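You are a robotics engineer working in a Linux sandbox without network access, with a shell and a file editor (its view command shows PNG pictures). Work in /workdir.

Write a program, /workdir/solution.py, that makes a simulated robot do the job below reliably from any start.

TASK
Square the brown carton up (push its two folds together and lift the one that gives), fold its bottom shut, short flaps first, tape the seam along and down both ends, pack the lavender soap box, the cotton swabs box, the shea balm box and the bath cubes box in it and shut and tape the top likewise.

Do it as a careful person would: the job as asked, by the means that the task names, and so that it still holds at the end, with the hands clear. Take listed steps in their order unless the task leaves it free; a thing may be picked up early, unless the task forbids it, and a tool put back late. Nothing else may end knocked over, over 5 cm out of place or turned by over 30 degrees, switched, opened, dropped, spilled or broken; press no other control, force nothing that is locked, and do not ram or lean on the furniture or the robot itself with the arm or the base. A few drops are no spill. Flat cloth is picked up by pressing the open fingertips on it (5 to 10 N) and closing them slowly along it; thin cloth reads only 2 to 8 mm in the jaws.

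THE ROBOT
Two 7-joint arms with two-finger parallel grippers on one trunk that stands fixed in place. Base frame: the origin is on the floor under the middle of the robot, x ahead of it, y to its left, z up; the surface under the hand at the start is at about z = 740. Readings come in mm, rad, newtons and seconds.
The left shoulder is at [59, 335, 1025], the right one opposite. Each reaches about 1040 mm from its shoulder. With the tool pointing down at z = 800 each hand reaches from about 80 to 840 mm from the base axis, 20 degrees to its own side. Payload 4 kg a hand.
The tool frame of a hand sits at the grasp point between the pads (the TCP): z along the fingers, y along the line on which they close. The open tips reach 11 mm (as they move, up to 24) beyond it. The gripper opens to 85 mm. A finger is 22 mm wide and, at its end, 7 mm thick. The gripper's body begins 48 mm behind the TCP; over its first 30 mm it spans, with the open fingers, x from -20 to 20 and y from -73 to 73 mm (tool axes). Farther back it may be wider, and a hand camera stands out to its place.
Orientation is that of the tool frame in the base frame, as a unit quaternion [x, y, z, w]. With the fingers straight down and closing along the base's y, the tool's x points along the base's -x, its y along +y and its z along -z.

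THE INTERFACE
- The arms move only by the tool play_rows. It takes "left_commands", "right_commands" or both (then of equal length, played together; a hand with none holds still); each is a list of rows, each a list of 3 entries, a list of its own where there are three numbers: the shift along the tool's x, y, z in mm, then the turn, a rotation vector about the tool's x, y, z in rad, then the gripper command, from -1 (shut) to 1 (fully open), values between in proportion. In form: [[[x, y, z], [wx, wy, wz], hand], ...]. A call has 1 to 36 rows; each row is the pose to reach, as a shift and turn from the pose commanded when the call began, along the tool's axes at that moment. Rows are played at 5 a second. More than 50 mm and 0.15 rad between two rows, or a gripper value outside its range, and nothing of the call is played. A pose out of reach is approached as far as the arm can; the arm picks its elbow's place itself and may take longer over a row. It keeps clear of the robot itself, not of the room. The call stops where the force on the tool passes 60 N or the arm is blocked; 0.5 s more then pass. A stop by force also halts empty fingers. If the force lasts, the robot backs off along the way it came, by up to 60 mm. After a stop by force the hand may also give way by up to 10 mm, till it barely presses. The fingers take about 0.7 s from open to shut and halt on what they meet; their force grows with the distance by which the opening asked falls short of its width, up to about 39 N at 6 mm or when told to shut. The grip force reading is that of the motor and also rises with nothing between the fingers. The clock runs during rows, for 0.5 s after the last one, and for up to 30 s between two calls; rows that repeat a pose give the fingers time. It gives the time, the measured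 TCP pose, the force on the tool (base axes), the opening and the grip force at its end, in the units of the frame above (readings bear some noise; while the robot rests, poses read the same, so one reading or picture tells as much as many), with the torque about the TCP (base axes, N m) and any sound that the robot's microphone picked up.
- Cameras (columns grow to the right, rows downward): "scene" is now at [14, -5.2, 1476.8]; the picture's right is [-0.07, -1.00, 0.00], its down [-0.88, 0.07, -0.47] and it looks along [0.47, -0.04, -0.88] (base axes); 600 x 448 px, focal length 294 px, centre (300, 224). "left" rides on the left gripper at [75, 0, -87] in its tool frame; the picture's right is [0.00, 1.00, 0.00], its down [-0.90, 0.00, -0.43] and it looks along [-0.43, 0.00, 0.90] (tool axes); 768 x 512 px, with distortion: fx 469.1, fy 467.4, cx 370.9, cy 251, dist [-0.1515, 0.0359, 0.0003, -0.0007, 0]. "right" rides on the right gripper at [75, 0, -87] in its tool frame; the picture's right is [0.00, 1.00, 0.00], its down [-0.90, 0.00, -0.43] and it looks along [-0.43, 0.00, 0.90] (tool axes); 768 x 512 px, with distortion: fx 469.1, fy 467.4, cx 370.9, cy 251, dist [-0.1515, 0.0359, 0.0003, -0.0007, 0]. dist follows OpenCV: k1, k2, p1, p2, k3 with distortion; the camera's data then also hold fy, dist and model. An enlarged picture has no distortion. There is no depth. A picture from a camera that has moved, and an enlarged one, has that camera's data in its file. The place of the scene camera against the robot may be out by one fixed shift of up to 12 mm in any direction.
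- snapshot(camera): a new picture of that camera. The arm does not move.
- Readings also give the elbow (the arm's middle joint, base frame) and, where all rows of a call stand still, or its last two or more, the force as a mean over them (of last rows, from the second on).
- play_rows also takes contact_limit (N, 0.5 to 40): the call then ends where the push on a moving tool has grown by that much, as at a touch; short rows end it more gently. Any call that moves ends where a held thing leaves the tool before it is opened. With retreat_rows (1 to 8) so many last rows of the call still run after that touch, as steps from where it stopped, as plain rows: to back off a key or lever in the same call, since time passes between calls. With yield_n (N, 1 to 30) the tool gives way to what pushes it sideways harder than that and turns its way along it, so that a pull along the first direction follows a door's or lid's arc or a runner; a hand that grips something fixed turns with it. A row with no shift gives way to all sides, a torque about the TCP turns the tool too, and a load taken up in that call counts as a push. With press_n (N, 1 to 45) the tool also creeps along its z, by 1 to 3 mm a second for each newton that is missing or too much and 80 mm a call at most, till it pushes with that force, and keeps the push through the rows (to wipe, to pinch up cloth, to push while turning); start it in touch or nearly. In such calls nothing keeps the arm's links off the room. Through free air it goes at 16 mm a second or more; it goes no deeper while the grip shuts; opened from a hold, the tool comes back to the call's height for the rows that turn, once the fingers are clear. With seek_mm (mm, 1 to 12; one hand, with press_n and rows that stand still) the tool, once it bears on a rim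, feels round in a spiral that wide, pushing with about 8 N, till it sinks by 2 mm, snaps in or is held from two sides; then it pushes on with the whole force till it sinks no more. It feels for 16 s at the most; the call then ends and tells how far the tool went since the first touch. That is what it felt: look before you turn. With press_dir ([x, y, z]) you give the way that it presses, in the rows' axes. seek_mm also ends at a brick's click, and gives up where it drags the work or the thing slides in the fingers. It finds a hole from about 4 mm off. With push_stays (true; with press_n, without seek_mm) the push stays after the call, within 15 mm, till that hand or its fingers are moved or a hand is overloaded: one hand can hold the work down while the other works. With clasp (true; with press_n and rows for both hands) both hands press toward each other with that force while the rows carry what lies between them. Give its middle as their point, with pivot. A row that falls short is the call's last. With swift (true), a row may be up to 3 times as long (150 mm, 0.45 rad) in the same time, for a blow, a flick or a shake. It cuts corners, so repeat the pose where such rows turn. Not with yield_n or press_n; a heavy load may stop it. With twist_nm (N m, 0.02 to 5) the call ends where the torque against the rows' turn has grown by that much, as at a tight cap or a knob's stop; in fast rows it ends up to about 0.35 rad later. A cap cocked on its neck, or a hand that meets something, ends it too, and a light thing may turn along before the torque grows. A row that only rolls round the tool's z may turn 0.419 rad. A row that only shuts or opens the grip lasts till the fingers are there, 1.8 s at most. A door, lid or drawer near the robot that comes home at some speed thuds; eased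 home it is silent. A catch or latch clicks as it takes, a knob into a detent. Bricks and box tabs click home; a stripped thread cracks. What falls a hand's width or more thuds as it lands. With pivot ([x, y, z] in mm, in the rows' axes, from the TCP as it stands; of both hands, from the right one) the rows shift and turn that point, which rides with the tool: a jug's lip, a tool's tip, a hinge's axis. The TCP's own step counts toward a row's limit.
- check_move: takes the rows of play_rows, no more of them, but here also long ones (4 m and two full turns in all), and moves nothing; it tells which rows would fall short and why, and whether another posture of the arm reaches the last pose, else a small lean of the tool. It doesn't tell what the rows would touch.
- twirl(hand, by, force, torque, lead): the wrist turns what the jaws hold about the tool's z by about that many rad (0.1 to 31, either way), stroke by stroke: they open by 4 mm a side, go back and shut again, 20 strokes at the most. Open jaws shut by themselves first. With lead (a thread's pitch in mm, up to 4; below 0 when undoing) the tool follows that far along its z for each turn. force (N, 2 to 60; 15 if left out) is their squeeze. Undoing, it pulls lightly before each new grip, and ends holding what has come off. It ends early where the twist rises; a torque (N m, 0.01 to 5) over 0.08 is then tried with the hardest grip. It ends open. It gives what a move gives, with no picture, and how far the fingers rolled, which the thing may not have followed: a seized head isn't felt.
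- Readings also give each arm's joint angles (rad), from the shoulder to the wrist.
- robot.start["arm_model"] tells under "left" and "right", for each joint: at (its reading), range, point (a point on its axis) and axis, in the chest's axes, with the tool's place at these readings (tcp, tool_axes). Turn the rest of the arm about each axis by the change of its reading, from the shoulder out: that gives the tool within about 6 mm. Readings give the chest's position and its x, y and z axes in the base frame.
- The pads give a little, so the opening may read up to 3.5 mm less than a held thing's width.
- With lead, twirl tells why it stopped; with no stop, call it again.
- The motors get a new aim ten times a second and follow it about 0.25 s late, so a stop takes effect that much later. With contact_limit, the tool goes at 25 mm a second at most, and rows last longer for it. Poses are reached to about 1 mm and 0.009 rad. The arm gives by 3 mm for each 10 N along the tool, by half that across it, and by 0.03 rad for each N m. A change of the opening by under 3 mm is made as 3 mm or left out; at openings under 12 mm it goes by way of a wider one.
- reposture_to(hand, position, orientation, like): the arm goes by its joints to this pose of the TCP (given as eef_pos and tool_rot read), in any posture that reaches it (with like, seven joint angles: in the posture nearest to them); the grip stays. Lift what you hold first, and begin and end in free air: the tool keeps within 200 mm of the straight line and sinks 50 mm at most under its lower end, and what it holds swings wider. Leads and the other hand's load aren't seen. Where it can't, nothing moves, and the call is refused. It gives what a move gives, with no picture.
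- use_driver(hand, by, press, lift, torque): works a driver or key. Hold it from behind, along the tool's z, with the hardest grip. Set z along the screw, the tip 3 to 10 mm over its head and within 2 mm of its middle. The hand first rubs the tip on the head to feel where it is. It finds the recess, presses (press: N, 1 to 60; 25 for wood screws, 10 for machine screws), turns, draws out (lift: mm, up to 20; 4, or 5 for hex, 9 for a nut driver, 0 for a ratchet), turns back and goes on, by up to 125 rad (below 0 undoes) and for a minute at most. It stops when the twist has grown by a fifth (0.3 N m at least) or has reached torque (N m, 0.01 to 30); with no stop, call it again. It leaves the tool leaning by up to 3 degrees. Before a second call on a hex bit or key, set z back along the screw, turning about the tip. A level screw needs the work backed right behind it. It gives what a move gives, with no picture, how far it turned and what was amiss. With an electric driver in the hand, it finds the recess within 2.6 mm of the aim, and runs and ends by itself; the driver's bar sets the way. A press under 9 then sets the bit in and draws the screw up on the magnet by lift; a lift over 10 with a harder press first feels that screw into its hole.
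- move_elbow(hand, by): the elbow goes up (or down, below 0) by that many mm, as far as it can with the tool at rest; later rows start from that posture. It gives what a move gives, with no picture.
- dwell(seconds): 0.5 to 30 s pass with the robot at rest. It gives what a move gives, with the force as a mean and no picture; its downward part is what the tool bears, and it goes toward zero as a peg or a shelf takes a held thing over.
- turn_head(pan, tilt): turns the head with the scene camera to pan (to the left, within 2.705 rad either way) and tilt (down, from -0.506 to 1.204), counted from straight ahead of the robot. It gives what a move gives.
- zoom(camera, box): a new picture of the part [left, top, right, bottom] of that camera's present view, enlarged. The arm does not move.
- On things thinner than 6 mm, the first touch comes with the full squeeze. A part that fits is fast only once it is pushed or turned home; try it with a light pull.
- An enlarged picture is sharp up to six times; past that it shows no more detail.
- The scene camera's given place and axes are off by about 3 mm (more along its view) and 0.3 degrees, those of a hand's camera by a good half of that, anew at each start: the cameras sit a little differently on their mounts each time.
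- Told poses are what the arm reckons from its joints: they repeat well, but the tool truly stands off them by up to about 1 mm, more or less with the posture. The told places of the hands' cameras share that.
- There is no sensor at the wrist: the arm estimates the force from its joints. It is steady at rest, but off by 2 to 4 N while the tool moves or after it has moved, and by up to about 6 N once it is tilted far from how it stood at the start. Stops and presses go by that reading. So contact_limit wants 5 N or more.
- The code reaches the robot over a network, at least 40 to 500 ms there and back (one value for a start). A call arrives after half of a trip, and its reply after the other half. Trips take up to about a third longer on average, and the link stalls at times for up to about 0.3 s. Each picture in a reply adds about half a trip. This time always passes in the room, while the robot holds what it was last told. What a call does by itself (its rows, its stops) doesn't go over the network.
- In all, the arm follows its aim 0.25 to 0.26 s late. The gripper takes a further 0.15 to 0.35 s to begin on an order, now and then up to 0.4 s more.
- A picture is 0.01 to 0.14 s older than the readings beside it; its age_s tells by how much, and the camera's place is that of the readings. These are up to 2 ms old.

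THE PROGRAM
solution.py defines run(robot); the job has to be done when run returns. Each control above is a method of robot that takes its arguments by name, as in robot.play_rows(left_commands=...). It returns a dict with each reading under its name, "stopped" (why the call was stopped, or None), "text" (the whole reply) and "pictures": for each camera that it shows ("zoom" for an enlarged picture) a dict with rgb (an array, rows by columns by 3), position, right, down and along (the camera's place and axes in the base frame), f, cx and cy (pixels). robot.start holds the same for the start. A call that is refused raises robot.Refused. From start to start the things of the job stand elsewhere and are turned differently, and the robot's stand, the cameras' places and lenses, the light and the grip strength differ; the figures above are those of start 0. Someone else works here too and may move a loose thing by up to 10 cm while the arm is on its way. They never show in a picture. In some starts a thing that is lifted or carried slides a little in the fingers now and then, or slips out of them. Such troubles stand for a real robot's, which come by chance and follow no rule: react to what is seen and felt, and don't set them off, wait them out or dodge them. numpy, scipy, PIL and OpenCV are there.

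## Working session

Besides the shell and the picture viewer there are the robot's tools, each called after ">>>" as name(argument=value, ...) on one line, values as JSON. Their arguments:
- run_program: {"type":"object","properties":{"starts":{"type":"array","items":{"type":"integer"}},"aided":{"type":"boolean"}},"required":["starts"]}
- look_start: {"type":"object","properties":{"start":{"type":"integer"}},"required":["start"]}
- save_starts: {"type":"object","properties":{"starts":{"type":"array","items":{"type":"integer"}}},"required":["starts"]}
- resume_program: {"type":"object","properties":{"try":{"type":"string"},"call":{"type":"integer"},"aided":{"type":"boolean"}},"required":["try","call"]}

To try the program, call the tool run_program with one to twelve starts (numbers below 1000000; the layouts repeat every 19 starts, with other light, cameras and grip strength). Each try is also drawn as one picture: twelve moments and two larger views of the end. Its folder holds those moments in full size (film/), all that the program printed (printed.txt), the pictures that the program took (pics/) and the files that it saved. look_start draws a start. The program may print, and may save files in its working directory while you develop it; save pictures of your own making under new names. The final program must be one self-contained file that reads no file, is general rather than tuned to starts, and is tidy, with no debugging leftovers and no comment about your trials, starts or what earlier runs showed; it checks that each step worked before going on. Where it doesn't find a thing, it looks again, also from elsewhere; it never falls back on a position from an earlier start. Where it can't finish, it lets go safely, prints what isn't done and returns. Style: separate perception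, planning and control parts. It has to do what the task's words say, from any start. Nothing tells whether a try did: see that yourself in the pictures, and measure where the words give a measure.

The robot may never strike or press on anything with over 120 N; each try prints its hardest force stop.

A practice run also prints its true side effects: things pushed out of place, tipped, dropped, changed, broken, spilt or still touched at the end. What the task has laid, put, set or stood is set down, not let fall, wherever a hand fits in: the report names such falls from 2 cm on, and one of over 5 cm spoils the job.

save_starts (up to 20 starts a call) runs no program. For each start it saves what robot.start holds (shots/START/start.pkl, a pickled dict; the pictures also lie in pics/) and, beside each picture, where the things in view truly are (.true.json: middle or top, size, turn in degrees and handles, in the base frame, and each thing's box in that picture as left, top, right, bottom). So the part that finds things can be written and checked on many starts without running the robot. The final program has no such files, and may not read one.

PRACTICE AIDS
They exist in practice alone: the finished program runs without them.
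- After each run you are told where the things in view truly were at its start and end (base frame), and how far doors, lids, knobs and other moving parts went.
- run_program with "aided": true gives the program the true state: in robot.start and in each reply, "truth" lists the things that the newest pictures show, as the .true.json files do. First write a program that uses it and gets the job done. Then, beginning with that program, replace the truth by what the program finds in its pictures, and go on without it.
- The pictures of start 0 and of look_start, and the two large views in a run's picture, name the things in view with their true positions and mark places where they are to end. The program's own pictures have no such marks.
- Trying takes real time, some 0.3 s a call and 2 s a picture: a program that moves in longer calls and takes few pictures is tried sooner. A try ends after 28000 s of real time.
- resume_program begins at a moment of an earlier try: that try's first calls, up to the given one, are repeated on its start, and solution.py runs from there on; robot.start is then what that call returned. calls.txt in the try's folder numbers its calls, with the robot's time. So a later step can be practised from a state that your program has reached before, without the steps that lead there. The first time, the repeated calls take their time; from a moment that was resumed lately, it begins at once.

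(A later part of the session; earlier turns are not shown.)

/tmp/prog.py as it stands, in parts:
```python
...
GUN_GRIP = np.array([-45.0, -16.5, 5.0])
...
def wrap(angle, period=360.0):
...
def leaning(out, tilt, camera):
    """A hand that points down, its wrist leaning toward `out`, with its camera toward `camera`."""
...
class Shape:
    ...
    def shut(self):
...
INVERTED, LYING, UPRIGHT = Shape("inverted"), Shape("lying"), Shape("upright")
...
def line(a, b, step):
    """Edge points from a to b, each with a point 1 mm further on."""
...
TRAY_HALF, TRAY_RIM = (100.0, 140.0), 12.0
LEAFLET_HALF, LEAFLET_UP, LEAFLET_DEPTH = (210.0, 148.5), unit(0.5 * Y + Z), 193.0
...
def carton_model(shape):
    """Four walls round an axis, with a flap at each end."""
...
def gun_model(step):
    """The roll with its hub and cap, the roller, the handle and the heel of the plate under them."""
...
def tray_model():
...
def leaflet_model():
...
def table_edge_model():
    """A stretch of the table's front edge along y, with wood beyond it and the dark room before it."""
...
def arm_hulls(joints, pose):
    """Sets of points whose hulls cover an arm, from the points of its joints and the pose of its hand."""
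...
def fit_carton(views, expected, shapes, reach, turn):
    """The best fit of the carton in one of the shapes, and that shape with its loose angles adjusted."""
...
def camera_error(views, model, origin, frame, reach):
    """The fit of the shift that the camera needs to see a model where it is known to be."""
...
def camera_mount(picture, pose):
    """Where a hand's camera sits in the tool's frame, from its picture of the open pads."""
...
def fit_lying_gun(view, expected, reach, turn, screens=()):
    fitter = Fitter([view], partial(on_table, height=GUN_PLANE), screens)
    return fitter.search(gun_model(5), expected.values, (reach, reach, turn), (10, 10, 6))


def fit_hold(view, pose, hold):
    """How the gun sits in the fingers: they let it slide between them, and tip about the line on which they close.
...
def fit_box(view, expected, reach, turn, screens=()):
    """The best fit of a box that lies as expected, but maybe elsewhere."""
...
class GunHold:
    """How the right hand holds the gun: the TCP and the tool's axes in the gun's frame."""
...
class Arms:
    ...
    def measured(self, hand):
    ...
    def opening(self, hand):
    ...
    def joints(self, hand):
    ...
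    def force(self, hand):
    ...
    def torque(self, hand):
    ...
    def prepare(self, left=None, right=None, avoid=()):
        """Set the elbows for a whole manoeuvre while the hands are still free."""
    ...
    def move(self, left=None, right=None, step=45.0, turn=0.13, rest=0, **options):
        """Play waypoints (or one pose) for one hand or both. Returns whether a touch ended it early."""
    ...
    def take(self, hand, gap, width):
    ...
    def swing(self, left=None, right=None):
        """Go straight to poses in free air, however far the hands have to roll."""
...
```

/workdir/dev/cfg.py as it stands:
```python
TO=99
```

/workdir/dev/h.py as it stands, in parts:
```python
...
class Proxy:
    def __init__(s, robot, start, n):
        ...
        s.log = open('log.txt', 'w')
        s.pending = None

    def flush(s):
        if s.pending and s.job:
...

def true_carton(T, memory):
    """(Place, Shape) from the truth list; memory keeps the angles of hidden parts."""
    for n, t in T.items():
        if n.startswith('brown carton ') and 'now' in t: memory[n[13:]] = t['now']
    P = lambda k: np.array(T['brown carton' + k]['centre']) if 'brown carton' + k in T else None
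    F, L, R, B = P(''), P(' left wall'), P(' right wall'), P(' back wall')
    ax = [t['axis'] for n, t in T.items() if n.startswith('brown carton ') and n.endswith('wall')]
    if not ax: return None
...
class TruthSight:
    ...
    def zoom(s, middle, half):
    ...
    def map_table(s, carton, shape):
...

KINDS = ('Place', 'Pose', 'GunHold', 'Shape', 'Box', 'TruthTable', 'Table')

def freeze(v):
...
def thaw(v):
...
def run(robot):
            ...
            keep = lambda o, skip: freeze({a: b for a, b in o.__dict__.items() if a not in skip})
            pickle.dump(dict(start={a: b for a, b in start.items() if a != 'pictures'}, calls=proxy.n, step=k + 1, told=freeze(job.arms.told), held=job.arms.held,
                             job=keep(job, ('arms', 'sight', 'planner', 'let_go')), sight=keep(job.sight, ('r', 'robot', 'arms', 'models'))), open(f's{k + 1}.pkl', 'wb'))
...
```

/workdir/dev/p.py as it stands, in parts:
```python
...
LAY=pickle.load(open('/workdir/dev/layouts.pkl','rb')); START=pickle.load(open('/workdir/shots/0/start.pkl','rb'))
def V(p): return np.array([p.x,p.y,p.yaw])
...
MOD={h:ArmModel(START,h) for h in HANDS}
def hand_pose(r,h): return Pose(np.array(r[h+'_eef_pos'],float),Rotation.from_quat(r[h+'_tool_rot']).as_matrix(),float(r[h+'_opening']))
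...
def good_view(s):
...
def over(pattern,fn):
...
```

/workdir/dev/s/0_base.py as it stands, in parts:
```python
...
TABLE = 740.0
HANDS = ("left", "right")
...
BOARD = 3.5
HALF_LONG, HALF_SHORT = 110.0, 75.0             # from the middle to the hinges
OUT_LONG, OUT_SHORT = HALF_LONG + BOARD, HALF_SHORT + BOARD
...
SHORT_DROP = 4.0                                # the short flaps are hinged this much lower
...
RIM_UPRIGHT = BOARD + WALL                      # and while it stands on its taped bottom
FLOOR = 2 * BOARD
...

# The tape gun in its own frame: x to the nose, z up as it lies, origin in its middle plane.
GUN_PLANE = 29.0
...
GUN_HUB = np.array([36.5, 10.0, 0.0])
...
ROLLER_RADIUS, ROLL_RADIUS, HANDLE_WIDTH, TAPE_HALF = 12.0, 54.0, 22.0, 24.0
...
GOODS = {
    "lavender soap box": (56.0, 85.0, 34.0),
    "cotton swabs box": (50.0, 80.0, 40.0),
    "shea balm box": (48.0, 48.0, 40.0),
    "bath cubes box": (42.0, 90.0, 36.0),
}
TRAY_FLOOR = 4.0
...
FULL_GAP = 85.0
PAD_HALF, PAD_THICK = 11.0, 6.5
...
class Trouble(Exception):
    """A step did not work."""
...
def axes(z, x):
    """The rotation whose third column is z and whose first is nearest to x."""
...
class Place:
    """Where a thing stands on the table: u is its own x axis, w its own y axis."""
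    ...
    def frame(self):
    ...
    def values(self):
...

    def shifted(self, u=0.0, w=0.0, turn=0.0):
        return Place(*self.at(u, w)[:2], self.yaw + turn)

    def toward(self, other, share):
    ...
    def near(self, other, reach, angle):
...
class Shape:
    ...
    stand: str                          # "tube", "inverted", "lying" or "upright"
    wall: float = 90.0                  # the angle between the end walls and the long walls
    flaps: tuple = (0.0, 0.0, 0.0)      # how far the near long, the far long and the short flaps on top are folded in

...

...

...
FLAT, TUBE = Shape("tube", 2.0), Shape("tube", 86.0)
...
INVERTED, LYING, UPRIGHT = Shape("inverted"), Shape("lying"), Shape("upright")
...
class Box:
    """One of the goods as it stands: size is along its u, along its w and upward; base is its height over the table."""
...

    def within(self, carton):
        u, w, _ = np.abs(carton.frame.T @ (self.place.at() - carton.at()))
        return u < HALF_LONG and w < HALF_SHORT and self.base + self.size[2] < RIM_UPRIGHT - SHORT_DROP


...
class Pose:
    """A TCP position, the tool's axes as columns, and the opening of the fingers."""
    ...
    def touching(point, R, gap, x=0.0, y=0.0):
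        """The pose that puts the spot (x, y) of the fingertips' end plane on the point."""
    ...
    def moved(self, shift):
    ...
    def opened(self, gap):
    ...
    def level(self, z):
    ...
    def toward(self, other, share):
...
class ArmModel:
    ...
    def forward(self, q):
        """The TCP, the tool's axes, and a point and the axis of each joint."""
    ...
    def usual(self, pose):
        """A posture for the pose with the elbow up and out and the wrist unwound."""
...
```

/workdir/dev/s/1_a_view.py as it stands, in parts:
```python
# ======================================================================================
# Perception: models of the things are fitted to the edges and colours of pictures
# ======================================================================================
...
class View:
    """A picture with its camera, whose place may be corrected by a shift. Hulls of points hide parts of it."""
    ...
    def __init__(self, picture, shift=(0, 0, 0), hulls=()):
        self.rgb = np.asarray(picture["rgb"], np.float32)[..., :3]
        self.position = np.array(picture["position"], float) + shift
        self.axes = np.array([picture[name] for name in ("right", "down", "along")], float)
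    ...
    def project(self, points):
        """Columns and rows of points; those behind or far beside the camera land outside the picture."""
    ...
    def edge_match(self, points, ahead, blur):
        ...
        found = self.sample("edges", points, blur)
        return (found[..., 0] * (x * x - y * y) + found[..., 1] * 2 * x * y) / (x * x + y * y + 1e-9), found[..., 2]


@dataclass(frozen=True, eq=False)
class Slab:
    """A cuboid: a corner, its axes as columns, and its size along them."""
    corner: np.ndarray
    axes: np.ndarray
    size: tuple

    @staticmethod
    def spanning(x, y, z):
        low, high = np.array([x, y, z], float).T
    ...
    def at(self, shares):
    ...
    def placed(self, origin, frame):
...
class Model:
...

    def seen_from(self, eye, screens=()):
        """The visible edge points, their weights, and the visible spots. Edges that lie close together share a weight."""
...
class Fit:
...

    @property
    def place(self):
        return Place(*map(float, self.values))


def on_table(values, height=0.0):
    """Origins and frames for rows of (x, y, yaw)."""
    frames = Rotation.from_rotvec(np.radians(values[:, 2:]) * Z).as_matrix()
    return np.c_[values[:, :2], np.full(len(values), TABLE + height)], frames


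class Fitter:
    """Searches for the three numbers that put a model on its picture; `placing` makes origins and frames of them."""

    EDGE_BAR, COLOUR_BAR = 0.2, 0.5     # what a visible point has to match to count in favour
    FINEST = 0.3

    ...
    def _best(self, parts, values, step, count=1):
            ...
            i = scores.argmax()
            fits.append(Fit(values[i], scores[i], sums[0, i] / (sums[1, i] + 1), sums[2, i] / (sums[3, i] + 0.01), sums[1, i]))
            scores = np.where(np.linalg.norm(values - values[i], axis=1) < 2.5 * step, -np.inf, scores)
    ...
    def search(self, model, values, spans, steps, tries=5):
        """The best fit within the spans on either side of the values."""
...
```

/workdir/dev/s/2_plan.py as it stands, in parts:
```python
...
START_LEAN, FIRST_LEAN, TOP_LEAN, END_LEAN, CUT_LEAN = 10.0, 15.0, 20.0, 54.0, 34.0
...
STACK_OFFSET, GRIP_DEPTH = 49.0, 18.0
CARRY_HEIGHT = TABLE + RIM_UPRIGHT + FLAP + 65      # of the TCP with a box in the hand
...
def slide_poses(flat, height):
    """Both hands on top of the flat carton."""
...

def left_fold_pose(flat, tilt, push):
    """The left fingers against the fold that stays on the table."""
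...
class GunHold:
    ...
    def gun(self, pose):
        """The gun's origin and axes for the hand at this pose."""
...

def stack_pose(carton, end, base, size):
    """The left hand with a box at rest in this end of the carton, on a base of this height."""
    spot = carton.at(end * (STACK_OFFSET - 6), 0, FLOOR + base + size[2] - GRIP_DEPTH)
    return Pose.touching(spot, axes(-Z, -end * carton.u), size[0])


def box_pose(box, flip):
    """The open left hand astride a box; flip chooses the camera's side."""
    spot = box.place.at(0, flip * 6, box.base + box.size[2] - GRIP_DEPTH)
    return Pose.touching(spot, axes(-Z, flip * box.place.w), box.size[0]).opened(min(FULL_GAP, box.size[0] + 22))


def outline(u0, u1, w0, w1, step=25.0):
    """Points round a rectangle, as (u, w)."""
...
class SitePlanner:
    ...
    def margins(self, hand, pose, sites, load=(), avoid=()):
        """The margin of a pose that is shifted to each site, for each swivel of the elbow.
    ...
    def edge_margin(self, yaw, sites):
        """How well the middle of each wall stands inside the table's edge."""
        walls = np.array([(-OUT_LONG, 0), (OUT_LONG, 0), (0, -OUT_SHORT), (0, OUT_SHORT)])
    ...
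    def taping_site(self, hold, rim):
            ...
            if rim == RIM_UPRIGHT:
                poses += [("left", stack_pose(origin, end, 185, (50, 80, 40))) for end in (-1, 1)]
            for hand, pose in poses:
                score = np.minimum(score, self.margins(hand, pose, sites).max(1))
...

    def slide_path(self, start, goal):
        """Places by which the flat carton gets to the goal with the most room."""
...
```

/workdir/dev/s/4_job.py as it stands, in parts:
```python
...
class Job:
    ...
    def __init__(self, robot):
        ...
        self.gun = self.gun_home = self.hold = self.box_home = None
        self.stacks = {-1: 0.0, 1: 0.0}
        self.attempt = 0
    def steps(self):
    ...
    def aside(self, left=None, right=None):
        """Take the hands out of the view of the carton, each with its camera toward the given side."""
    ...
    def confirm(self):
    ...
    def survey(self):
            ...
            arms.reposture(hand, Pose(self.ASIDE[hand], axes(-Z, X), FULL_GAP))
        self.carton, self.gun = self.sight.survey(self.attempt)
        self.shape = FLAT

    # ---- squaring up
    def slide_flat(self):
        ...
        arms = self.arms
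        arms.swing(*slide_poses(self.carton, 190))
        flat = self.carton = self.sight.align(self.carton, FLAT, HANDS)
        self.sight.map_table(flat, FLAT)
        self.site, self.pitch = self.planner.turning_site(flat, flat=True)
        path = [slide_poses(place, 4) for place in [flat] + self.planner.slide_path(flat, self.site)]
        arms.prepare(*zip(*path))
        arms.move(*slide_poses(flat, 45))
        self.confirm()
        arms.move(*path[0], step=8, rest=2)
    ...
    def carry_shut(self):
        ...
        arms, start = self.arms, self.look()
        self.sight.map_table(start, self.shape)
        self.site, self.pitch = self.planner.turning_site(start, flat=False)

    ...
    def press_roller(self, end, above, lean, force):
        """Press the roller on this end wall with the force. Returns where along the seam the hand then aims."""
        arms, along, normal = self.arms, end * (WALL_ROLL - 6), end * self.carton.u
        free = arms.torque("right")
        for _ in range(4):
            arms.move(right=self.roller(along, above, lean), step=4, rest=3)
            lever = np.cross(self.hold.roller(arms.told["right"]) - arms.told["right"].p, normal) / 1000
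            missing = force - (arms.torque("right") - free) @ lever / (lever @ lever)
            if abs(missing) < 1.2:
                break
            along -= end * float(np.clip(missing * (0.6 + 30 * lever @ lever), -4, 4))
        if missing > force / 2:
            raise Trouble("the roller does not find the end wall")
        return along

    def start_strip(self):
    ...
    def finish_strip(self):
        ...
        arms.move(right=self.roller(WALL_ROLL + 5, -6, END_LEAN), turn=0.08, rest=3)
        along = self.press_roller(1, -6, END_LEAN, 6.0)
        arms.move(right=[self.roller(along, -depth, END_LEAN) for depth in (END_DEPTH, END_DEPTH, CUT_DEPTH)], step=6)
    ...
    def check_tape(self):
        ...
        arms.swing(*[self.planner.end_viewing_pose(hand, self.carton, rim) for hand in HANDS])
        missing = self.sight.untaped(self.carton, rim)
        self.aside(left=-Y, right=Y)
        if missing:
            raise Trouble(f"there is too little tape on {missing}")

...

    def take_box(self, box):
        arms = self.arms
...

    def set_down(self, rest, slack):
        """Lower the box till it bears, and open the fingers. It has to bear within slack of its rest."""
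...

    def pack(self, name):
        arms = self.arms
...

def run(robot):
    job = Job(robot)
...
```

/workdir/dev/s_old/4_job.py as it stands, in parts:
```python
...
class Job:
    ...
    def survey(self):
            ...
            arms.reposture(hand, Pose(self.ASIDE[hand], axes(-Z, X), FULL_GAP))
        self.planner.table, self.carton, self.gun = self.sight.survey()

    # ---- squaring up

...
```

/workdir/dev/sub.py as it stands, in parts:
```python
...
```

```bash
cd /workdir; export OMP_NUM_THREADS=1; cp -r dev/s dev/s_ctx5
cat > dev/s/1_d_sight.py <<'E'


class Table:
    """Where the table's front edge is and what stands on it."""

    # Each thing's footprint as rectangles (from u, to u, from w, to w) with a border round them.
    FOOTPRINTS = {
        "leaflet": [(-LEAFLET_HALF[0], LEAFLET_HALF[0], 0, LEAFLET_DEPTH, 0)],
        "tray": [(-TRAY_HALF[0], TRAY_HALF[0], -TRAY_HALF[1], TRAY_HALF[1], 0)],
        "tape gun": [(GUN_HUB[0], GUN_HUB[0], GUN_HUB[1], GUN_HUB[1], ROLL_RADIUS), (-152, -15, -28, -5, 0),
                     (60, 155, -62, 0, 0), (-45, -15, -5, 25, 0)],
    }

    def __init__(self):
        self.places = {}

    def inside(self, points):
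        """How far points (x, y) are from the front edge."""
        return self.places["table's edge"].local(points)[..., 0]

    def clearance(self, points):
        """How far points (x, y) are from the things."""
        return np.min([self.places[name].outside(points, *rectangle) - border
                       for name, parts in self.FOOTPRINTS.items() for *rectangle, border in parts], 0)

    def leaflet_distance(self, points):
        leaflet = self.places["leaflet"]
        along, up, off = np.moveaxis((points - leaflet.at()) @ leaflet.frame @ axes(np.cross(X, LEAFLET_UP), X), -1, 0)
        return np.linalg.norm([np.maximum(0, np.abs(along) - LEAFLET_HALF[0]), np.maximum(0, up - 2 * LEAFLET_HALF[1]), off], axis=0)


class Sight:
    """Takes pictures and tells where the things are."""

    HEAD_POSES = ((-0.3, 1.0), (-0.12, 1.06), (-0.48, 0.96))       # pan and tilt (rad)
    # How each thing is looked for: its model and that one's height, the middle of the search, its spans and its steps.
    SEARCHES = {
        "carton": (carton_model(FLAT), 0, (460, -170, -90), (260, 280, 55), (12, 12, 4)),
        "tape gun": (gun_model(5), GUN_PLANE, (460, -560, 0), (240, 280, 60), (12, 12, 7.5)),
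        "tray": (tray_model(), 0, (500, 180, 0), (260, 260, 90), (16, 16, 6)),
        "leaflet": (leaflet_model(), 0, (700, -220, -90), (220, 260, 40), (14, 14, 4)),
        "table's edge": (table_edge_model(), 0, (270, -170, 0), (170, 0, 12), (6, 6, 2)),
    }

    def __init__(self, robot, arms):
        self.robot, self.arms, self.table = robot, arms, Table()
        self.mounts = {hand: camera_mount(robot.start["pictures"][hand], arms.measured(hand)) for hand in HANDS}
        self.shift = np.zeros(3)        # of the scene camera
        self.overview = self.surveyed = None
        self.head_turns = 0

    # ---- pictures

    def _view(self, picture, shift):
        arms = self.arms
        return View(picture, shift, [hull for hand in HANDS for hull in
                                     arm_hulls(arms.models[hand].forward(arms.joints(hand))[2], arms.measured(hand))])

    def _from_elsewhere(self):
        """The whole scene, with the head in another pose."""
        pan, tilt = self.HEAD_POSES[self.head_turns % len(self.HEAD_POSES)]
        self.head_turns += 1
        self.robot.turn_head(pan=pan, tilt=tilt)
        self.overview = self.robot.snapshot(camera="scene")["pictures"]["scene"]
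        return self._view(self.overview, self.shift)

    def _close_up(self, middle, radius):
        """The part of the scene round a point."""
        whole = View(self.overview, self.shift)
        half = whole.size * min(0.5, radius * whole.focal[1] / np.linalg.norm(middle - whole.position) / whole.size[1])
        centre = np.clip(whole.project(middle), half, whole.size - half)
        box = [int(value) for value in (*(centre - half), *(centre + half))]
        return self._view(self.robot.zoom(camera="scene", box=box)["pictures"]["zoom"], self.shift)

    def _from_hand(self, hand):
        picture, pose = self.robot.snapshot(camera=hand)["pictures"][hand], self.arms.measured(hand)
        return self._view(picture, pose.p + pose.R @ self.mounts[hand] - picture["position"])

    # ---- the table

    def survey(self):
        """Find all that stands on the table. Returns the places of the flat carton and of the tape gun."""
        self.surveyed = self._from_elsewhere()
        for name, (model, height, *search) in self.SEARCHES.items():
            fit = Fitter([self.surveyed], partial(on_table, height=height)).search(model, *search)
            if not fit.good():
                raise Trouble(f"the {name} is not to be seen")
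            self.table.places[name] = fit.place
        return self.table.places.pop("carton"), self.table.places["tape gun"]

    def _correct(self, change):
        """Shift the scene camera, and with it what was surveyed."""
        self.shift = self.shift + change
        eye = self.surveyed.position
        for name in ("tray", "leaflet", "table's edge"):
            place = self.table.places[name]
            self.table.places[name] = Place(*(place.at() + change + (place.at() - eye) * change[2] / (eye[2] - TABLE))[:2], place.yaw)

    # ---- the carton

    def _carton_view(self, place, shape, reach):
        return self._close_up(place.at(HALF_SHORT) if shape == FLAT else place.at(0, 0, 110), 195 + reach)

    def carton(self, expected, shapes):
        """The carton's place, and which of the shapes it has."""
        for reach, turn in ((45, 10), (135, 30), (250, 80)):
            if reach > 200:
                self._from_elsewhere()
            view = self._carton_view(expected, shapes[0], reach)
            fit, shape = fit_carton([view], expected, shapes, reach, turn)
            if fit.good():
                return fit.place, shape
        raise Trouble("the carton is not to be seen")

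    def align(self, expected, shape, hands):
        """The carton's place by the cameras of these hands, which is also used to correct the scene camera."""
        scene = self._carton_view(expected, shape, 45)
        fits = [fit_carton([self._from_hand(hand)], expected, [shape], 30, 8) for hand in hands]
        fits = [(fit.place, shape) for fit, shape in fits if fit.good()]
        if not fits or not fits[0][0].near(fits[-1][0], 6, 3):
            raise Trouble("the carton is not where it was")
        place = fits[0][0].toward(fits[-1][0], 0.5)
        error = camera_error([scene], carton_model(fits[0][1]), place.at(), place.frame, 18)
        if not error.good():
            raise Trouble("the cameras do not agree on the carton")
        self._correct(error.values)
        return place

    def carton_moved(self, place, shape):
        """Whether the carton is plainly somewhere else, or gone."""
        fit = fit_carton([self._carton_view(place, shape, 45)], place, [shape], 45, 10)[0]
        return not fit.good() or not fit.place.near(place, 7, 3)

    def untaped(self, carton, shape):
        """The parts of the seam and of the end walls on which the hands' cameras see too little tape."""
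        missing = []
        for hand, end in zip(HANDS, (-1, 1)):
            view = self._from_hand(hand)
            place = fit_carton([view], carton, [shape], 12, 4)[0].place
            corner = place.at(end * OUT_LONG, 0, shape.rim + BOARD)
            parts = {"seam": (-end * place.u, range(10, 110, 10), 8), "end wall": (-Z, range(10, 50, 10), 3)}
            for name, (way, starts, least) in parts.items():
                if sum(view.shows_tape(corner + start * way, way, place.w) for start in starts) < least:
                    missing.append(f"the {name} on the {hand}")
        return missing

    # ---- the tape gun

    def _gun_at(self, fit):
        self.table.places["tape gun"] = fit.place
        return fit.place

    def find_gun(self, expected, carton, shape):
        """The gun as it lies on the table, with the right hand aside."""
        screens = carton_model(shape).screens(carton)
        looks = ((partial(self._close_up, expected.at(), 220), 110, 50), (partial(self._from_hand, "right"), 200, 90),
                 (self._from_elsewhere, 400, 180))
        for look, reach, turn in looks:
            fit = fit_lying_gun(look(), expected, reach, turn, screens)
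            if fit.good():
                return self._gun_at(fit)
        raise Trouble("the tape gun is not to be seen")

    def lying_gun(self, expected):
        """The gun under the right hand."""
        fit = fit_lying_gun(self._from_hand("right"), expected, 110, 30)
        if not fit.good():
            raise Trouble("the tape gun is not under the hand")
        return self._gun_at(fit)

    def held_gun(self, hold):
        fit, hold = fit_hold(self._from_hand("right"), self.arms.measured("right"), hold)
        if not fit.good():
            raise Trouble("the tape gun is not as it should be in the hand")
        return hold

    # ---- the goods

    def _box_anyhow(self, view, expected, reach, screens):
        """A box near the expected one: as that lies if that fits, else on any of its faces. None if there is none."""
        width, length, height = expected.size
        for sizes in ([expected.size], [(height, length, width), (width, height, length)]):
            fit, box = max((fit_box(view, replace(expected, size=size), reach, 90, screens) for size in sizes),
                           key=lambda option: option[0].score)
            if fit.good(0.33):
                return box
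        return None

    def goods(self, names, carton):
        """Those of the boxes that are on the tray or elsewhere on the table, but not in the carton."""
        tray, screens = self.table.places["tray"], carton_model(UPRIGHT).screens(carton)
        view = self._close_up(tray.at(), 230)
        found = [self._box_anyhow(view, Box(name, tray, GOODS[name], TRAY_FLOOR), 170, screens) for name in names]
        if not found[0]:
            rough = self._box_anyhow(self._from_elsewhere(), Box(names[0], tray.toward(carton, 0.5), GOODS[names[0]], 0), 380, screens)
            found[0] = rough and self._box_anyhow(self._close_up(rough.place.at(), 150), rough, 30, screens)
        return {box.name: box for box in found if box and not box.within(carton)}

    def box(self, expected, reach):
        """The box under the left hand."""
        fit, box = fit_box(self._from_hand("left"), expected, reach, 40)
        if not fit.good():
            raise Trouble(f"the {expected.name} is not under the hand")
        return box

    def packed_box(self, expected, carton):
        """The box in the carton under the left hand, or None."""
        return self._box_anyhow(self._from_hand("left"), expected, 45, carton_model(UPRIGHT).screens(carton))
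E
cat > /tmp/ed.py <<'E'
exec(open('dev/sub.py').read())
sub('s/0_base.py',
('''    def shifted(self, u=0.0, w=0.0, turn=0.0):''','''    def local(self, points):
        """The u and w of points (x, y)."""
        return (points[..., :2] - (self.x, self.y)) @ self.frame[:2, :2]

    def outside(self, points, u0, u1, w0, w1):
        """How far points (x, y) are outside a rectangle; below zero inside it."""
        beyond = np.maximum((u0, w0) - self.local(points), self.local(points) - (u1, w1))
        return np.linalg.norm(np.maximum(beyond, 0), axis=-1) + np.minimum(beyond.max(-1), 0)

    def shifted(self, u=0.0, w=0.0, turn=0.0):'''),
('''    def within(self, carton):
        u, w, _ = np.abs(carton.frame.T @ (self.place.at() - carton.at()))
        return u < HALF_LONG and w < HALF_SHORT and self.base + self.size[2] < RIM_UPRIGHT - SHORT_DROP
''','''    @property
    def top(self):
        return self.base + self.size[2]

    def turned(self, quarters):
        """The same box with its axes counted from another side."""
        width, length, height = self.size
        size = (length, width, height) if quarters % 2 else self.size
        return replace(self, place=self.place.shifted(turn=90 * quarters), size=size)

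    def clearance(self, points):
        return self.place.outside(points, -self.size[0] / 2, self.size[0] / 2, -self.size[1] / 2, self.size[1] / 2)

    def within(self, carton):
        return carton.outside(self.place.at(), -HALF_LONG, HALF_LONG, -HALF_SHORT, HALF_SHORT) < 0
'''))
sub('s/1_a_view.py',
('''        return (found[..., 0] * (x * x - y * y) + found[..., 1] * 2 * x * y) / (x * x + y * y + 1e-9), found[..., 2]
''','''        return (found[..., 0] * (x * x - y * y) + found[..., 1] * 2 * x * y) / (x * x + y * y + 1e-9), found[..., 2]

    def shows_tape(self, start, way, across):
        """Whether 10 mm of a lane from this point on are redder or glossier than the card on both sides of it."""
        def mean(offset):
            offsets = np.outer((-1, 1), TAPE_HALF + offset + np.arange(-3, 4)).reshape(-1, 1, 1)
            points = start + np.arange(10)[:, None] * way + offsets * across
            return np.log(cv2.remap(self.rgb, np.float32(self.project(points)), None, cv2.INTER_LINEAR).mean((0, 1)) + 8)

        red, green, _ = mean(-8) - mean(8)
        return red - green > 0.025 or green > 0.1
'''),
('''    def seen_from(self, eye, screens=()):''','''    def screens(self, place):
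        """Its slabs as it stands at a place."""
        return [slab.placed(place.at(), place.frame) for slab in self.slabs]

    def seen_from(self, eye, screens=()):'''),
('''        return Place(*map(float, self.values))
''','''        return Place(*map(float, self.values))

    def good(self, edges=0.2):
        return self.edges > edges and self.colour > 0.5 and self.seen > 15
'''),
('''sums[2, i] / (sums[3, i] + 0.01), sums[1, i]))''','''(sums[2, i] + 1) / (sums[3, i] + 1), sums[1, i]))'''))
sub('s/2_plan.py',
('''def stack_pose(carton, end, base, size):
    """The left hand with a box at rest in this end of the carton, on a base of this height."""
    spot = carton.at(end * (STACK_OFFSET - 6), 0, FLOOR + base + size[2] - GRIP_DEPTH)
    return Pose.touching(spot, axes(-Z, -end * carton.u), size[0])


def box_pose(box, flip):
    """The open left hand astride a box; flip chooses the camera's side."""
    spot = box.place.at(0, flip * 6, box.base + box.size[2] - GRIP_DEPTH)
    return Pose.touching(spot, axes(-Z, flip * box.place.w), box.size[0]).opened(min(FULL_GAP, box.size[0] + 22))
''','''def stacked(box, carton, end, base):
    """The box in this end of the carton at this height, with its w axis toward the middle."""
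    return replace(box, place=carton.shifted(end * STACK_OFFSET, turn=end * 90), base=base)


def box_pose(box, along=6.0, across=0.0):
    """The left hand shut on a box, with the camera toward its w axis and this far from its middle."""
    return Pose.touching(box.place.at(across, along, box.top - GRIP_DEPTH), axes(-Z, box.place.w), box.size[0])
'''),
('''                poses += [("left", stack_pose(origin, end, 185, (50, 80, 40))) for end in (-1, 1)]
''','''                poses += [("left", Pose(origin.at(end * STACK_OFFSET).copy(), axes(-Z, -end * origin.u), 0).level(CARRY_HEIGHT))
                          for end in (-1, 1)]
'''.replace('.copy()','')),
('''def left_fold_pose(flat, tilt, push):''','''def flat_viewing_poses(flat):
    """Both hands with their cameras looking down on the flat carton."""
    return [Pose(flat.at(HALF_SHORT + side * 110, 55, 215), axes(-Z, flat.w), FULL_GAP) for side in (-1, 1)]


def left_fold_pose(flat, tilt, push):'''),
('''    def slide_path(self, start, goal):''','''    def box_grip(self, box, others, carton):
        """The box with its w axis to the best side for the camera, and the open left hand where it has the most room."""
        finger = outline(0, 9, -PAD_HALF, PAD_HALF, 6)
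        bulk = np.vstack([outline(-73, 73, -20, 20), outline(-47, 47, -40, 76), outline(-18, 18, -52, 96)])
        options = []
        for turned in map(box.turned, range(4)):
            place, (width, length, _) = turned.place, turned.size
            if width > FULL_GAP - 16:
                continue
            pose, model = box_pose(turned), self.models["left"]
            ease = min(self.margins("left", pose, np.zeros((1, 3))).max(), np.pi - 0.1 - abs(model.usual(pose)[6]), 0.25)
            for along, left, right in itertools.product(np.arange(0, min(36, length / 2 - 6), 3), *[(11, 8, 5, 3.5, 2.5)] * 2):
                pads = np.vstack([(finger + (width / 2 + slack, 0)) * (side, 1) for side, slack in ((-1, left), (1, right))])
                pads, hand = [place.at(0, along)[:2] + points @ place.frame[:2, :2].T for points in (pads, bulk)]
                room = min(left, right, *[other.clearance(pads).min() + 1 for other in others],
                           carton.outside(hand, -OUT_LONG, OUT_LONG, -OUT_SHORT, OUT_SHORT).min() / 2)
                score = min(room, 6) + room / 10 - abs(along - 6) / 20 - abs(left - right) / 10 + 12 * ease + place.w @ (X - Y) / 4
                options.append((score, turned, box_pose(turned, along, (right - left) / 2).opened(width + left + right)))
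        if not options:
            raise Trouble(f"the {box.name} lies so that it cannot be taken")
        return max(options, key=lambda option: option[0])[1:]

    def slide_path(self, start, goal):'''))
s=open('dev/s/4_job.py').read()
a=s.index('    def take_box(self, box):'); b=s.index('    def set_down(')
s=s[:a]+'''    def take_box(self, box, others):
        """Returns the box as it is taken, and how far from its middle the hand holds it."""
        arms = self.arms
        for height in (150, 60, 60, 60):
            aimed, grasp = self.planner.box_grip(box, others, self.carton)
            arms.swing(left=grasp.moved(height * Z))
            box = self.sight.box(aimed, 105)
            if height < 100 and box.place.near(aimed.place, 8, 6):
                break
        aimed, grasp = self.planner.box_grip(box, others, self.carton)
        arms.swing(left=grasp.moved(45 * Z))
        arms.move(left=grasp.moved(28 * Z), rest=1)
        if arms.move(left=grasp, step=5, contact_limit=7):
            raise Trouble(f"something is in the way of the {box.name}")
        box = self.sight.box(aimed, 35)
        if not box.place.near(aimed.place, 6, 6):
            raise Trouble(f"the {box.name} was moved")
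        along = box.place.local(grasp.p)[1]
        arms.move(left=box_pose(box, along).opened(box.size[0] + 4))
        arms.take("left", box.size[0] - 3, box.size[0])
        self.box_home = arms.told["left"]
        return box, along

'''+s[b:]
a=s.index('    def pack(self, name):'); b=s.index('def run(robot):')
s=s[:a]+'''    def put_in(self, box, along, end):
        """Set the box that the hand holds on the stack in this end of the carton."""
        arms = self.arms
        box = stacked(box, self.carton, end, self.stacks[end])
        rest = box_pose(box, along).opened(arms.told["left"].gap)
        arms.move(left=arms.told["left"].level(CARRY_HEIGHT), step=30)
        self.confirm()
        arms.swing(left=rest.level(CARRY_HEIGHT))
        self.set_down(rest, 14)
        arms.move(left=arms.told["left"].level(CARRY_HEIGHT), step=20)

    def see_packed(self, box, ends):
        """Look for the box on the stacks in these ends of the carton. Returns whether it is there."""
        for end in ends:
            expected = stacked(box, self.carton, end, self.stacks[end])
            self.arms.swing(left=box_pose(expected).level(CARRY_HEIGHT).opened(FULL_GAP))
            found = self.sight.packed_box(expected, self.carton)
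            if found and found.within(self.carton):
                self.stacks[end] = found.top
                return True
        return False

    def pack(self, name):
        self.look(UPRIGHT)
        names, ends = list(GOODS), sorted(self.stacks, key=self.stacks.get)
        goods = self.sight.goods(names[names.index(name):], self.carton)
        box = goods.pop(name, None)
        if box:
            box, along = self.take_box(box, goods.values())
            self.put_in(box, along, ends[0])
        packed = self.see_packed(box or Box(name, self.carton, GOODS[name], FLOOR), ends)
        self.aside(left=X)
        if not packed:
            raise Trouble(f"the {name} is not in the carton")


'''+s[b:]
open('dev/s/4_job.py','w').write(s)
sub('s/4_job.py',
('self.stacks = {-1: 0.0, 1: 0.0}','self.stacks = {-1: FLOOR, 1: FLOOR}'),
('''self.sight.survey(self.attempt)
        self.shape = FLAT
''','''self.sight.survey()
        self.look(FLAT)
'''),
('''        arms.swing(*slide_poses(self.carton, 190))
        flat = self.carton = self.sight.align(self.carton, FLAT, HANDS)
        self.sight.map_table(flat, FLAT)
''','''        arms.swing(*flat_viewing_poses(self.carton))
        flat = self.carton = self.sight.align(self.carton, FLAT, HANDS)
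'''),
('''        arms.prepare(*zip(*path))
        arms.move(*slide_poses(flat, 45))
''','''        arms.swing(*slide_poses(flat, 150))
        arms.prepare(*zip(*path))
        arms.move(*slide_poses(flat, 45))
'''),
('''        self.sight.map_table(start, self.shape)
        self.site,''','''        self.site,'''),
('''        self.sight.map_table(start, self.shape)
        goal''','''        goal'''),
('''self.sight.untaped(self.carton, rim)''','''self.sight.untaped(self.carton, self.shape)'''),
('''there is too little tape on {missing}''','''there is too little tape on {' and '.join(missing)}'''),
('''        """Press the roller on this end wall with the force. Returns where along the seam the hand then aims."""''',
 '''        """Press the roller on this end wall with the force, or till the handle pries the fingers apart.

        Returns where along the seam the hand then aims.
        """'''),
('''        free = arms.torque("right")
        for _ in range(4):
''','''        free, opening = arms.torque("right"), arms.opening("right")
        for _ in range(5):
'''),
('''            if abs(missing) < 1.2:
                break
            along -= end * float(np.clip(missing * (0.6 + 30 * lever @ lever), -4, 4))
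        if missing > force / 2:
            raise Trouble("the roller does not find the end wall")
        return along
''','''            if missing > -2.5 and (missing < 0 or arms.opening("right") > opening + 0.25):
                return along
            along -= end * float(np.clip((missing + 0.4) * (0.6 + 30 * lever @ lever), -4, 3))
        if missing > force / 2:
            raise Trouble("the roller does not find the end wall")
        return along
'''),
('self.press_roller(1, -6, END_LEAN, 6.0)','self.press_roller(1, -6, END_LEAN, 5.5)'))
E
python3 /tmp/ed.py; grep -n "stack_pose" -r dev/s
```

```text
(no output)
```

```bash
cd /workdir; export OMP_NUM_THREADS=1; cat > /tmp/ed.py <<'E'
exec(open('dev/sub.py').read())
sub('s/4_job.py',
('''        along = box.place.local(grasp.p)[1]
        arms.move(left=box_pose(box, along).opened(box.size[0] + 4))
''',''),
('''        return box, along
''','''        return box, box.place.local(grasp.p)[1]
'''))
sub('s/1_d_sight.py',
('self.overview = self.surveyed = None','self.overview = None'),
('self.surveyed = self._from_elsewhere()','view = self._from_elsewhere()'),
('Fitter([self.surveyed],','Fitter([view],'),
('''        self.shift = self.shift + change
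        eye = self.surveyed.position
        for name in ("tray", "leaflet", "table's edge"):
            place = self.table.places[name]
            self.table.places[name] = Place(*(place.at() + change + (place.at() - eye) * change[2] / (eye[2] - TABLE))[:2], place.yaw)
''','''        eye, self.shift = self.shift + self.overview["position"], self.shift + change
        for name, place in self.table.places.items():
            point = place.at() + change + (place.at() - eye) * change[2] / (eye[2] - TABLE)
            self.table.places[name] = Place(*point[:2], place.yaw)
'''))
sub('h.py',
('''KINDS = (''','''def watch(cls):
    notes, G = [], globals()
    def fitted(name):
        f = G[name]
        def g(*a, **k):
            t0 = time.process_time(); r = f(*a, **k); fit = r[0] if isinstance(r, tuple) else r
            notes.append(f'[e{fit.edges:.2f} c{fit.colour:.2f} n{fit.seen:.0f} s{fit.score:.0f} {fit.values if name in ("camera_error", "fit_carton") else ""} {time.process_time() - t0:.1f}s]'); return r
        G[name] = g
    for n in ('fit_carton', 'camera_error', 'fit_lying_gun', 'fit_hold', 'fit_box'): fitted(n)
    def show(v):
        if isinstance(v, Place): return f'({v.x:.0f} {v.y:.0f} {v.yaw:.1f})'
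        if isinstance(v, Shape): return f'{v.stand} {v.wall:.0f} {[int(x) for x in v.flaps]}'
        if isinstance(v, Box): return f'{v.name[:4]}{show(v.place)}{v.size[2]:.0f}'
        if isinstance(v, GunHold): return f'{v.p - GUN_GRIP} tilt {v.tilt:.1f}'
        if isinstance(v, dict): v = list(v.values())
        return ' '.join(map(show, v)) if isinstance(v, (tuple, list)) else str(v)
    def errors(s, name, a, r):
        T = s.robot.truth
        if not T or r is None: return None
        def diff(p, q, per=360): return np.r_[q.local(p.at()), wrap(p.yaw - q.yaw, per)]
        if name in ('carton', 'align'):
            t = true_carton(T, s.robot.memory); return t and diff(r[0] if name == 'carton' else r, t[0], 180)
        if name in ('find_gun', 'lying_gun') and 'red tape gun' in T: t = T['red tape gun']; return diff(r, Place(*t['centre'][:2], t['yaw']))
        if name in ('box', 'packed_box') and r.name in T: t = T[r.name]; return diff(r.place, Place(*t['centre'][:2], t['yaw']), 90)
        if name == 'held_gun' and 'red tape gun' in T:
            t, m = T['red tape gun'], s.arms.measured('right'); c, h = m.R.T @ (t['centre'] - m.p), m.R.T @ (t['handles'][0] - m.p)
            R = leaning(-X, np.degrees(np.arctan2((c - h)[2], (c - h)[0])), X); p = -R @ c; p[1] = GUN_GRIP[1]
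            return m.R.T @ (r.roller(m) - GunHold(p, R).roller(m))
    def method(name):
        f = getattr(cls, name)
        def g(s, *a):
            s.tag = (name, *freeze([list(x) if isinstance(x, tuple) else x for x in a])); notes.clear(); r = err = None
            try: r = f(s, *a); return r
            finally:
                try: err = errors(s, name, a, r)
                except Exception as e: notes.append(f'ERR {e!r}')
                s.robot.flush(); line = f'   > {name} {show(r)} {"" if err is None else f"err {err}"} {" ".join(notes)}' + (f' shift {s.shift}' if name == 'align' else '') + (f' {show(s.table.places)}' if name == 'survey' else '')
                s.robot.log.write(line + '\\n'); s.robot.log.flush()
                if err is not None and np.abs(err).max() > 7: print(s.robot.n, line[:200])
        setattr(cls, name, g)
    for n in ('survey', 'carton', 'align', 'carton_moved', 'untaped', 'find_gun', 'lying_gun', 'held_gun', 'goods', 'box', 'packed_box'): method(n)


KINDS = ('''),
('''        s.pending = None

    def flush''','''        s.pending, s.memory = None, {}

    def flush'''),
("start={a: b for a, b in start.items() if a != 'pictures'}","start=start"))
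E
python3 /tmp/ed.py; cat > dev/m12.py <<'E'
"""replay Sight methods on the shots of 055/056"""
exec(open('/workdir/dev/p.py').read())
class A:
    models=MOD
    def joints(s,h): return np.array(s.r[h+'_joint angles'])
    def measured(s,h): return hand_pose(s.r,h)
def one(r):
    out=[]; mem={}; k=int(r.split('start')[1]); L=LAY[k%19]
    S=object.__new__(Sight); S.table=Table(); S.arms=A(); S.shift=np.zeros(3)
    for s in shots(r):
        S.arms.r=s['reading']; tag=s['tag'][0]; v=good_view(s); t0=time.time()
        S._from_elsewhere=S._close_up=S._from_hand=lambda *a: v
        try:
            if tag=='survey' and s['picture']['f']<400:
                flat,g=S.survey(); c,u=L['leaf']; P=S.table.places
                d=lambda p,x,y,a,per=360: np.r_[p.x-x,p.y-y,wrap(p.yaw-a,per)]
                out.append(f"{r} survey {d(flat,*L['carton'][0][:2],L['carton'][1])} {d(g,*L['gun'])} {d(P['tray'],*L['tray'][0][:2],L['tray'][1],180)} {d(P['leaflet'],*c[:2],np.degrees(np.arctan2(u[1],u[0])))} {time.time()-t0:.0f}s")
                TT=truth_table(L); Q=np.random.rand(300,3)*[500,900,300]+[300,-600,740]
                out.append(f'   table {np.abs(TT.clearance(Q[:,:2])-S.table.clearance(Q[:,:2])).max():.0f} {np.abs(TT.leaflet_distance(Q)-S.table.leaflet_distance(Q)).max():.0f} {np.abs(TT.inside(Q)-S.table.inside(Q)).max():.0f}')
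            if tag=='moved':
                t=true_carton(s['truth'],mem)
                if t:
                    f=fit_carton([v],t[0],[thaw(s['tag'][2])[0]],45,10)[0]
                    if not f.good(0.25) or not f.place.near(t[0],4,2): out.append(f"{r} {s['n']} moved {s['where']} {t[1].stand} e{f.edges:.2f} n{f.seen:.0f} {f.values-V(t[0])}")
            else: true_carton(s['truth'],mem)
            if tag=='tape' and s['camera']=='left': left=v
            if tag=='tape' and s['camera']=='right':
                S._from_hand=lambda h: left if h=='left' else v
                out.append(f"{r} {s['n']} {S.untaped(thaw(s['tag'][1]),(INVERTED if s['tag'][2]>150 else UPRIGHT).shut())}")
        except Trouble as e: out.append(f"{r} {s['n']} {tag} TROUBLE {e}")
    return out
for t in over(sys.argv[1],one): print(t)
E
time python3 dev/m12.py '056_start*'
```

```text
multiprocessing.pool.RemoteTraceback: 
"""
Traceback (most recent call last):
  File "/workdir/dev/m12.py", line 25, in one
    else: true_carton(s['truth'],mem)
          ~~~~~~~~~~~^^^^^^^^^^^^^^^^
  File "<string>", line 28, in true_carton
TypeError: unsupported operand type(s) for -: 'NoneType' and 'float'
"""

The above exception was the direct cause of the following exception:

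Traceback (most recent call last):
  File "/workdir/dev/m12.py", line 32, in <module>
    for t in over(sys.argv[1],one): print(t)
             ~~~~^^^^^^^^^^^^^^^^^
  File "<string>", line 48, in over
TypeError: unsupported operand type(s) for -: 'NoneType' and 'float'

real	0m33.503s
user	0m59.147s
sys	0m2.131s
```

```bash
cd /workdir; export OMP_NUM_THREADS=1; python3 - <<'E'
exec(open('dev/sub.py').read())
sub('h.py',('''def true_carton(T, memory):
''','''def true_carton(T, memory):
    try: return true_carton_(T, memory)
    except (TypeError, KeyError): return None


def true_carton_(T, memory):
'''))
E
time python3 dev/m12.py '056_start*'
```

```text
multiprocessing.pool.RemoteTraceback: 
"""
Traceback (most recent call last):
  File "/workdir/dev/m12.py", line 18, in one
    TT=truth_table(L); Q=np.random.rand(300,3)*[500,900,300]+[300,-600,740]
       ^^^^^^^^^^^
NameError: name 'truth_table' is not defined
"""

The above exception was the direct cause of the following exception:

Traceback (most recent call last):
  File "/workdir/dev/m12.py", line 32, in <module>
    for t in over(sys.argv[1],one): print(t)
             ~~~~^^^^^^^^^^^^^^^^^
  File "<string>", line 48, in over
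NameError: name 'truth_table' is not defined

real	0m32.031s
user	0m57.615s
sys	0m1.393s
```

```bash
cd /workdir; export OMP_NUM_THREADS=1; sed -i "s#^class A:#exec(open('/workdir/dev/table_truth.py').read())\nclass A:#" dev/m12.py; time python3 dev/m12.py '056_start*'
```

```text
056_start1 6 survey TROUBLE the carton is not to be seen
056_start1 141 []
056_start10 6 survey TROUBLE the carton is not to be seen
056_start10 138 []
056_start12 5 survey TROUBLE the carton is not to be seen
056_start12 15 moved confirm:1019<slide_flat:1043 tube e0.44 n95 [-0.5 -1.  -0.5]
056_start12 147 ['the end wall on the left']
056_start12 344 []
056_start16 6 survey TROUBLE the carton is not to be seen
056_start16 66 moved confirm:1019<fold_short_flaps:1194 inverted e0.28 n215 [-2.5 -3.5 -0.1]
056_start16 140 []
056_start16 348 []
056_start17 survey [-308.5 -181.2  -18.2] [ 1.5 -0.8 -0.3] [-4.5 -1.5  0.4] [ 5.5 13.6  1.8] 2s
   table 18 20 36
056_start17 14 moved confirm:1019<slide_flat:1043 tube e0.48 n97 [0.8 1.2 0.4]
056_start18 6 survey TROUBLE the carton is not to be seen
056_start18 137 []
056_start18 335 []
056_start2 6 survey TROUBLE the carton is not to be seen
056_start2 139 []
056_start2 335 []
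056_start26 6 survey TROUBLE the carton is not to be seen
056_start26 16 moved confirm:1019<slide_flat:1043 tube e0.46 n92 [-0.5 -0.2  0.3]
056_start26 166 []
056_start26 375 []
056_start4 6 survey TROUBLE the carton is not to be seen
056_start4 7 survey TROUBLE the carton is not to be seen
056_start8 5 survey TROUBLE the carton is not to be seen
056_start8 14 moved confirm:1019<slide_flat:1043 tube e0.46 n97 [ 0. -1.  0.]
056_start8 217 []
056_start8 412 []
real	0m35.151s
user	1m6.769s
sys	0m1.708s
```

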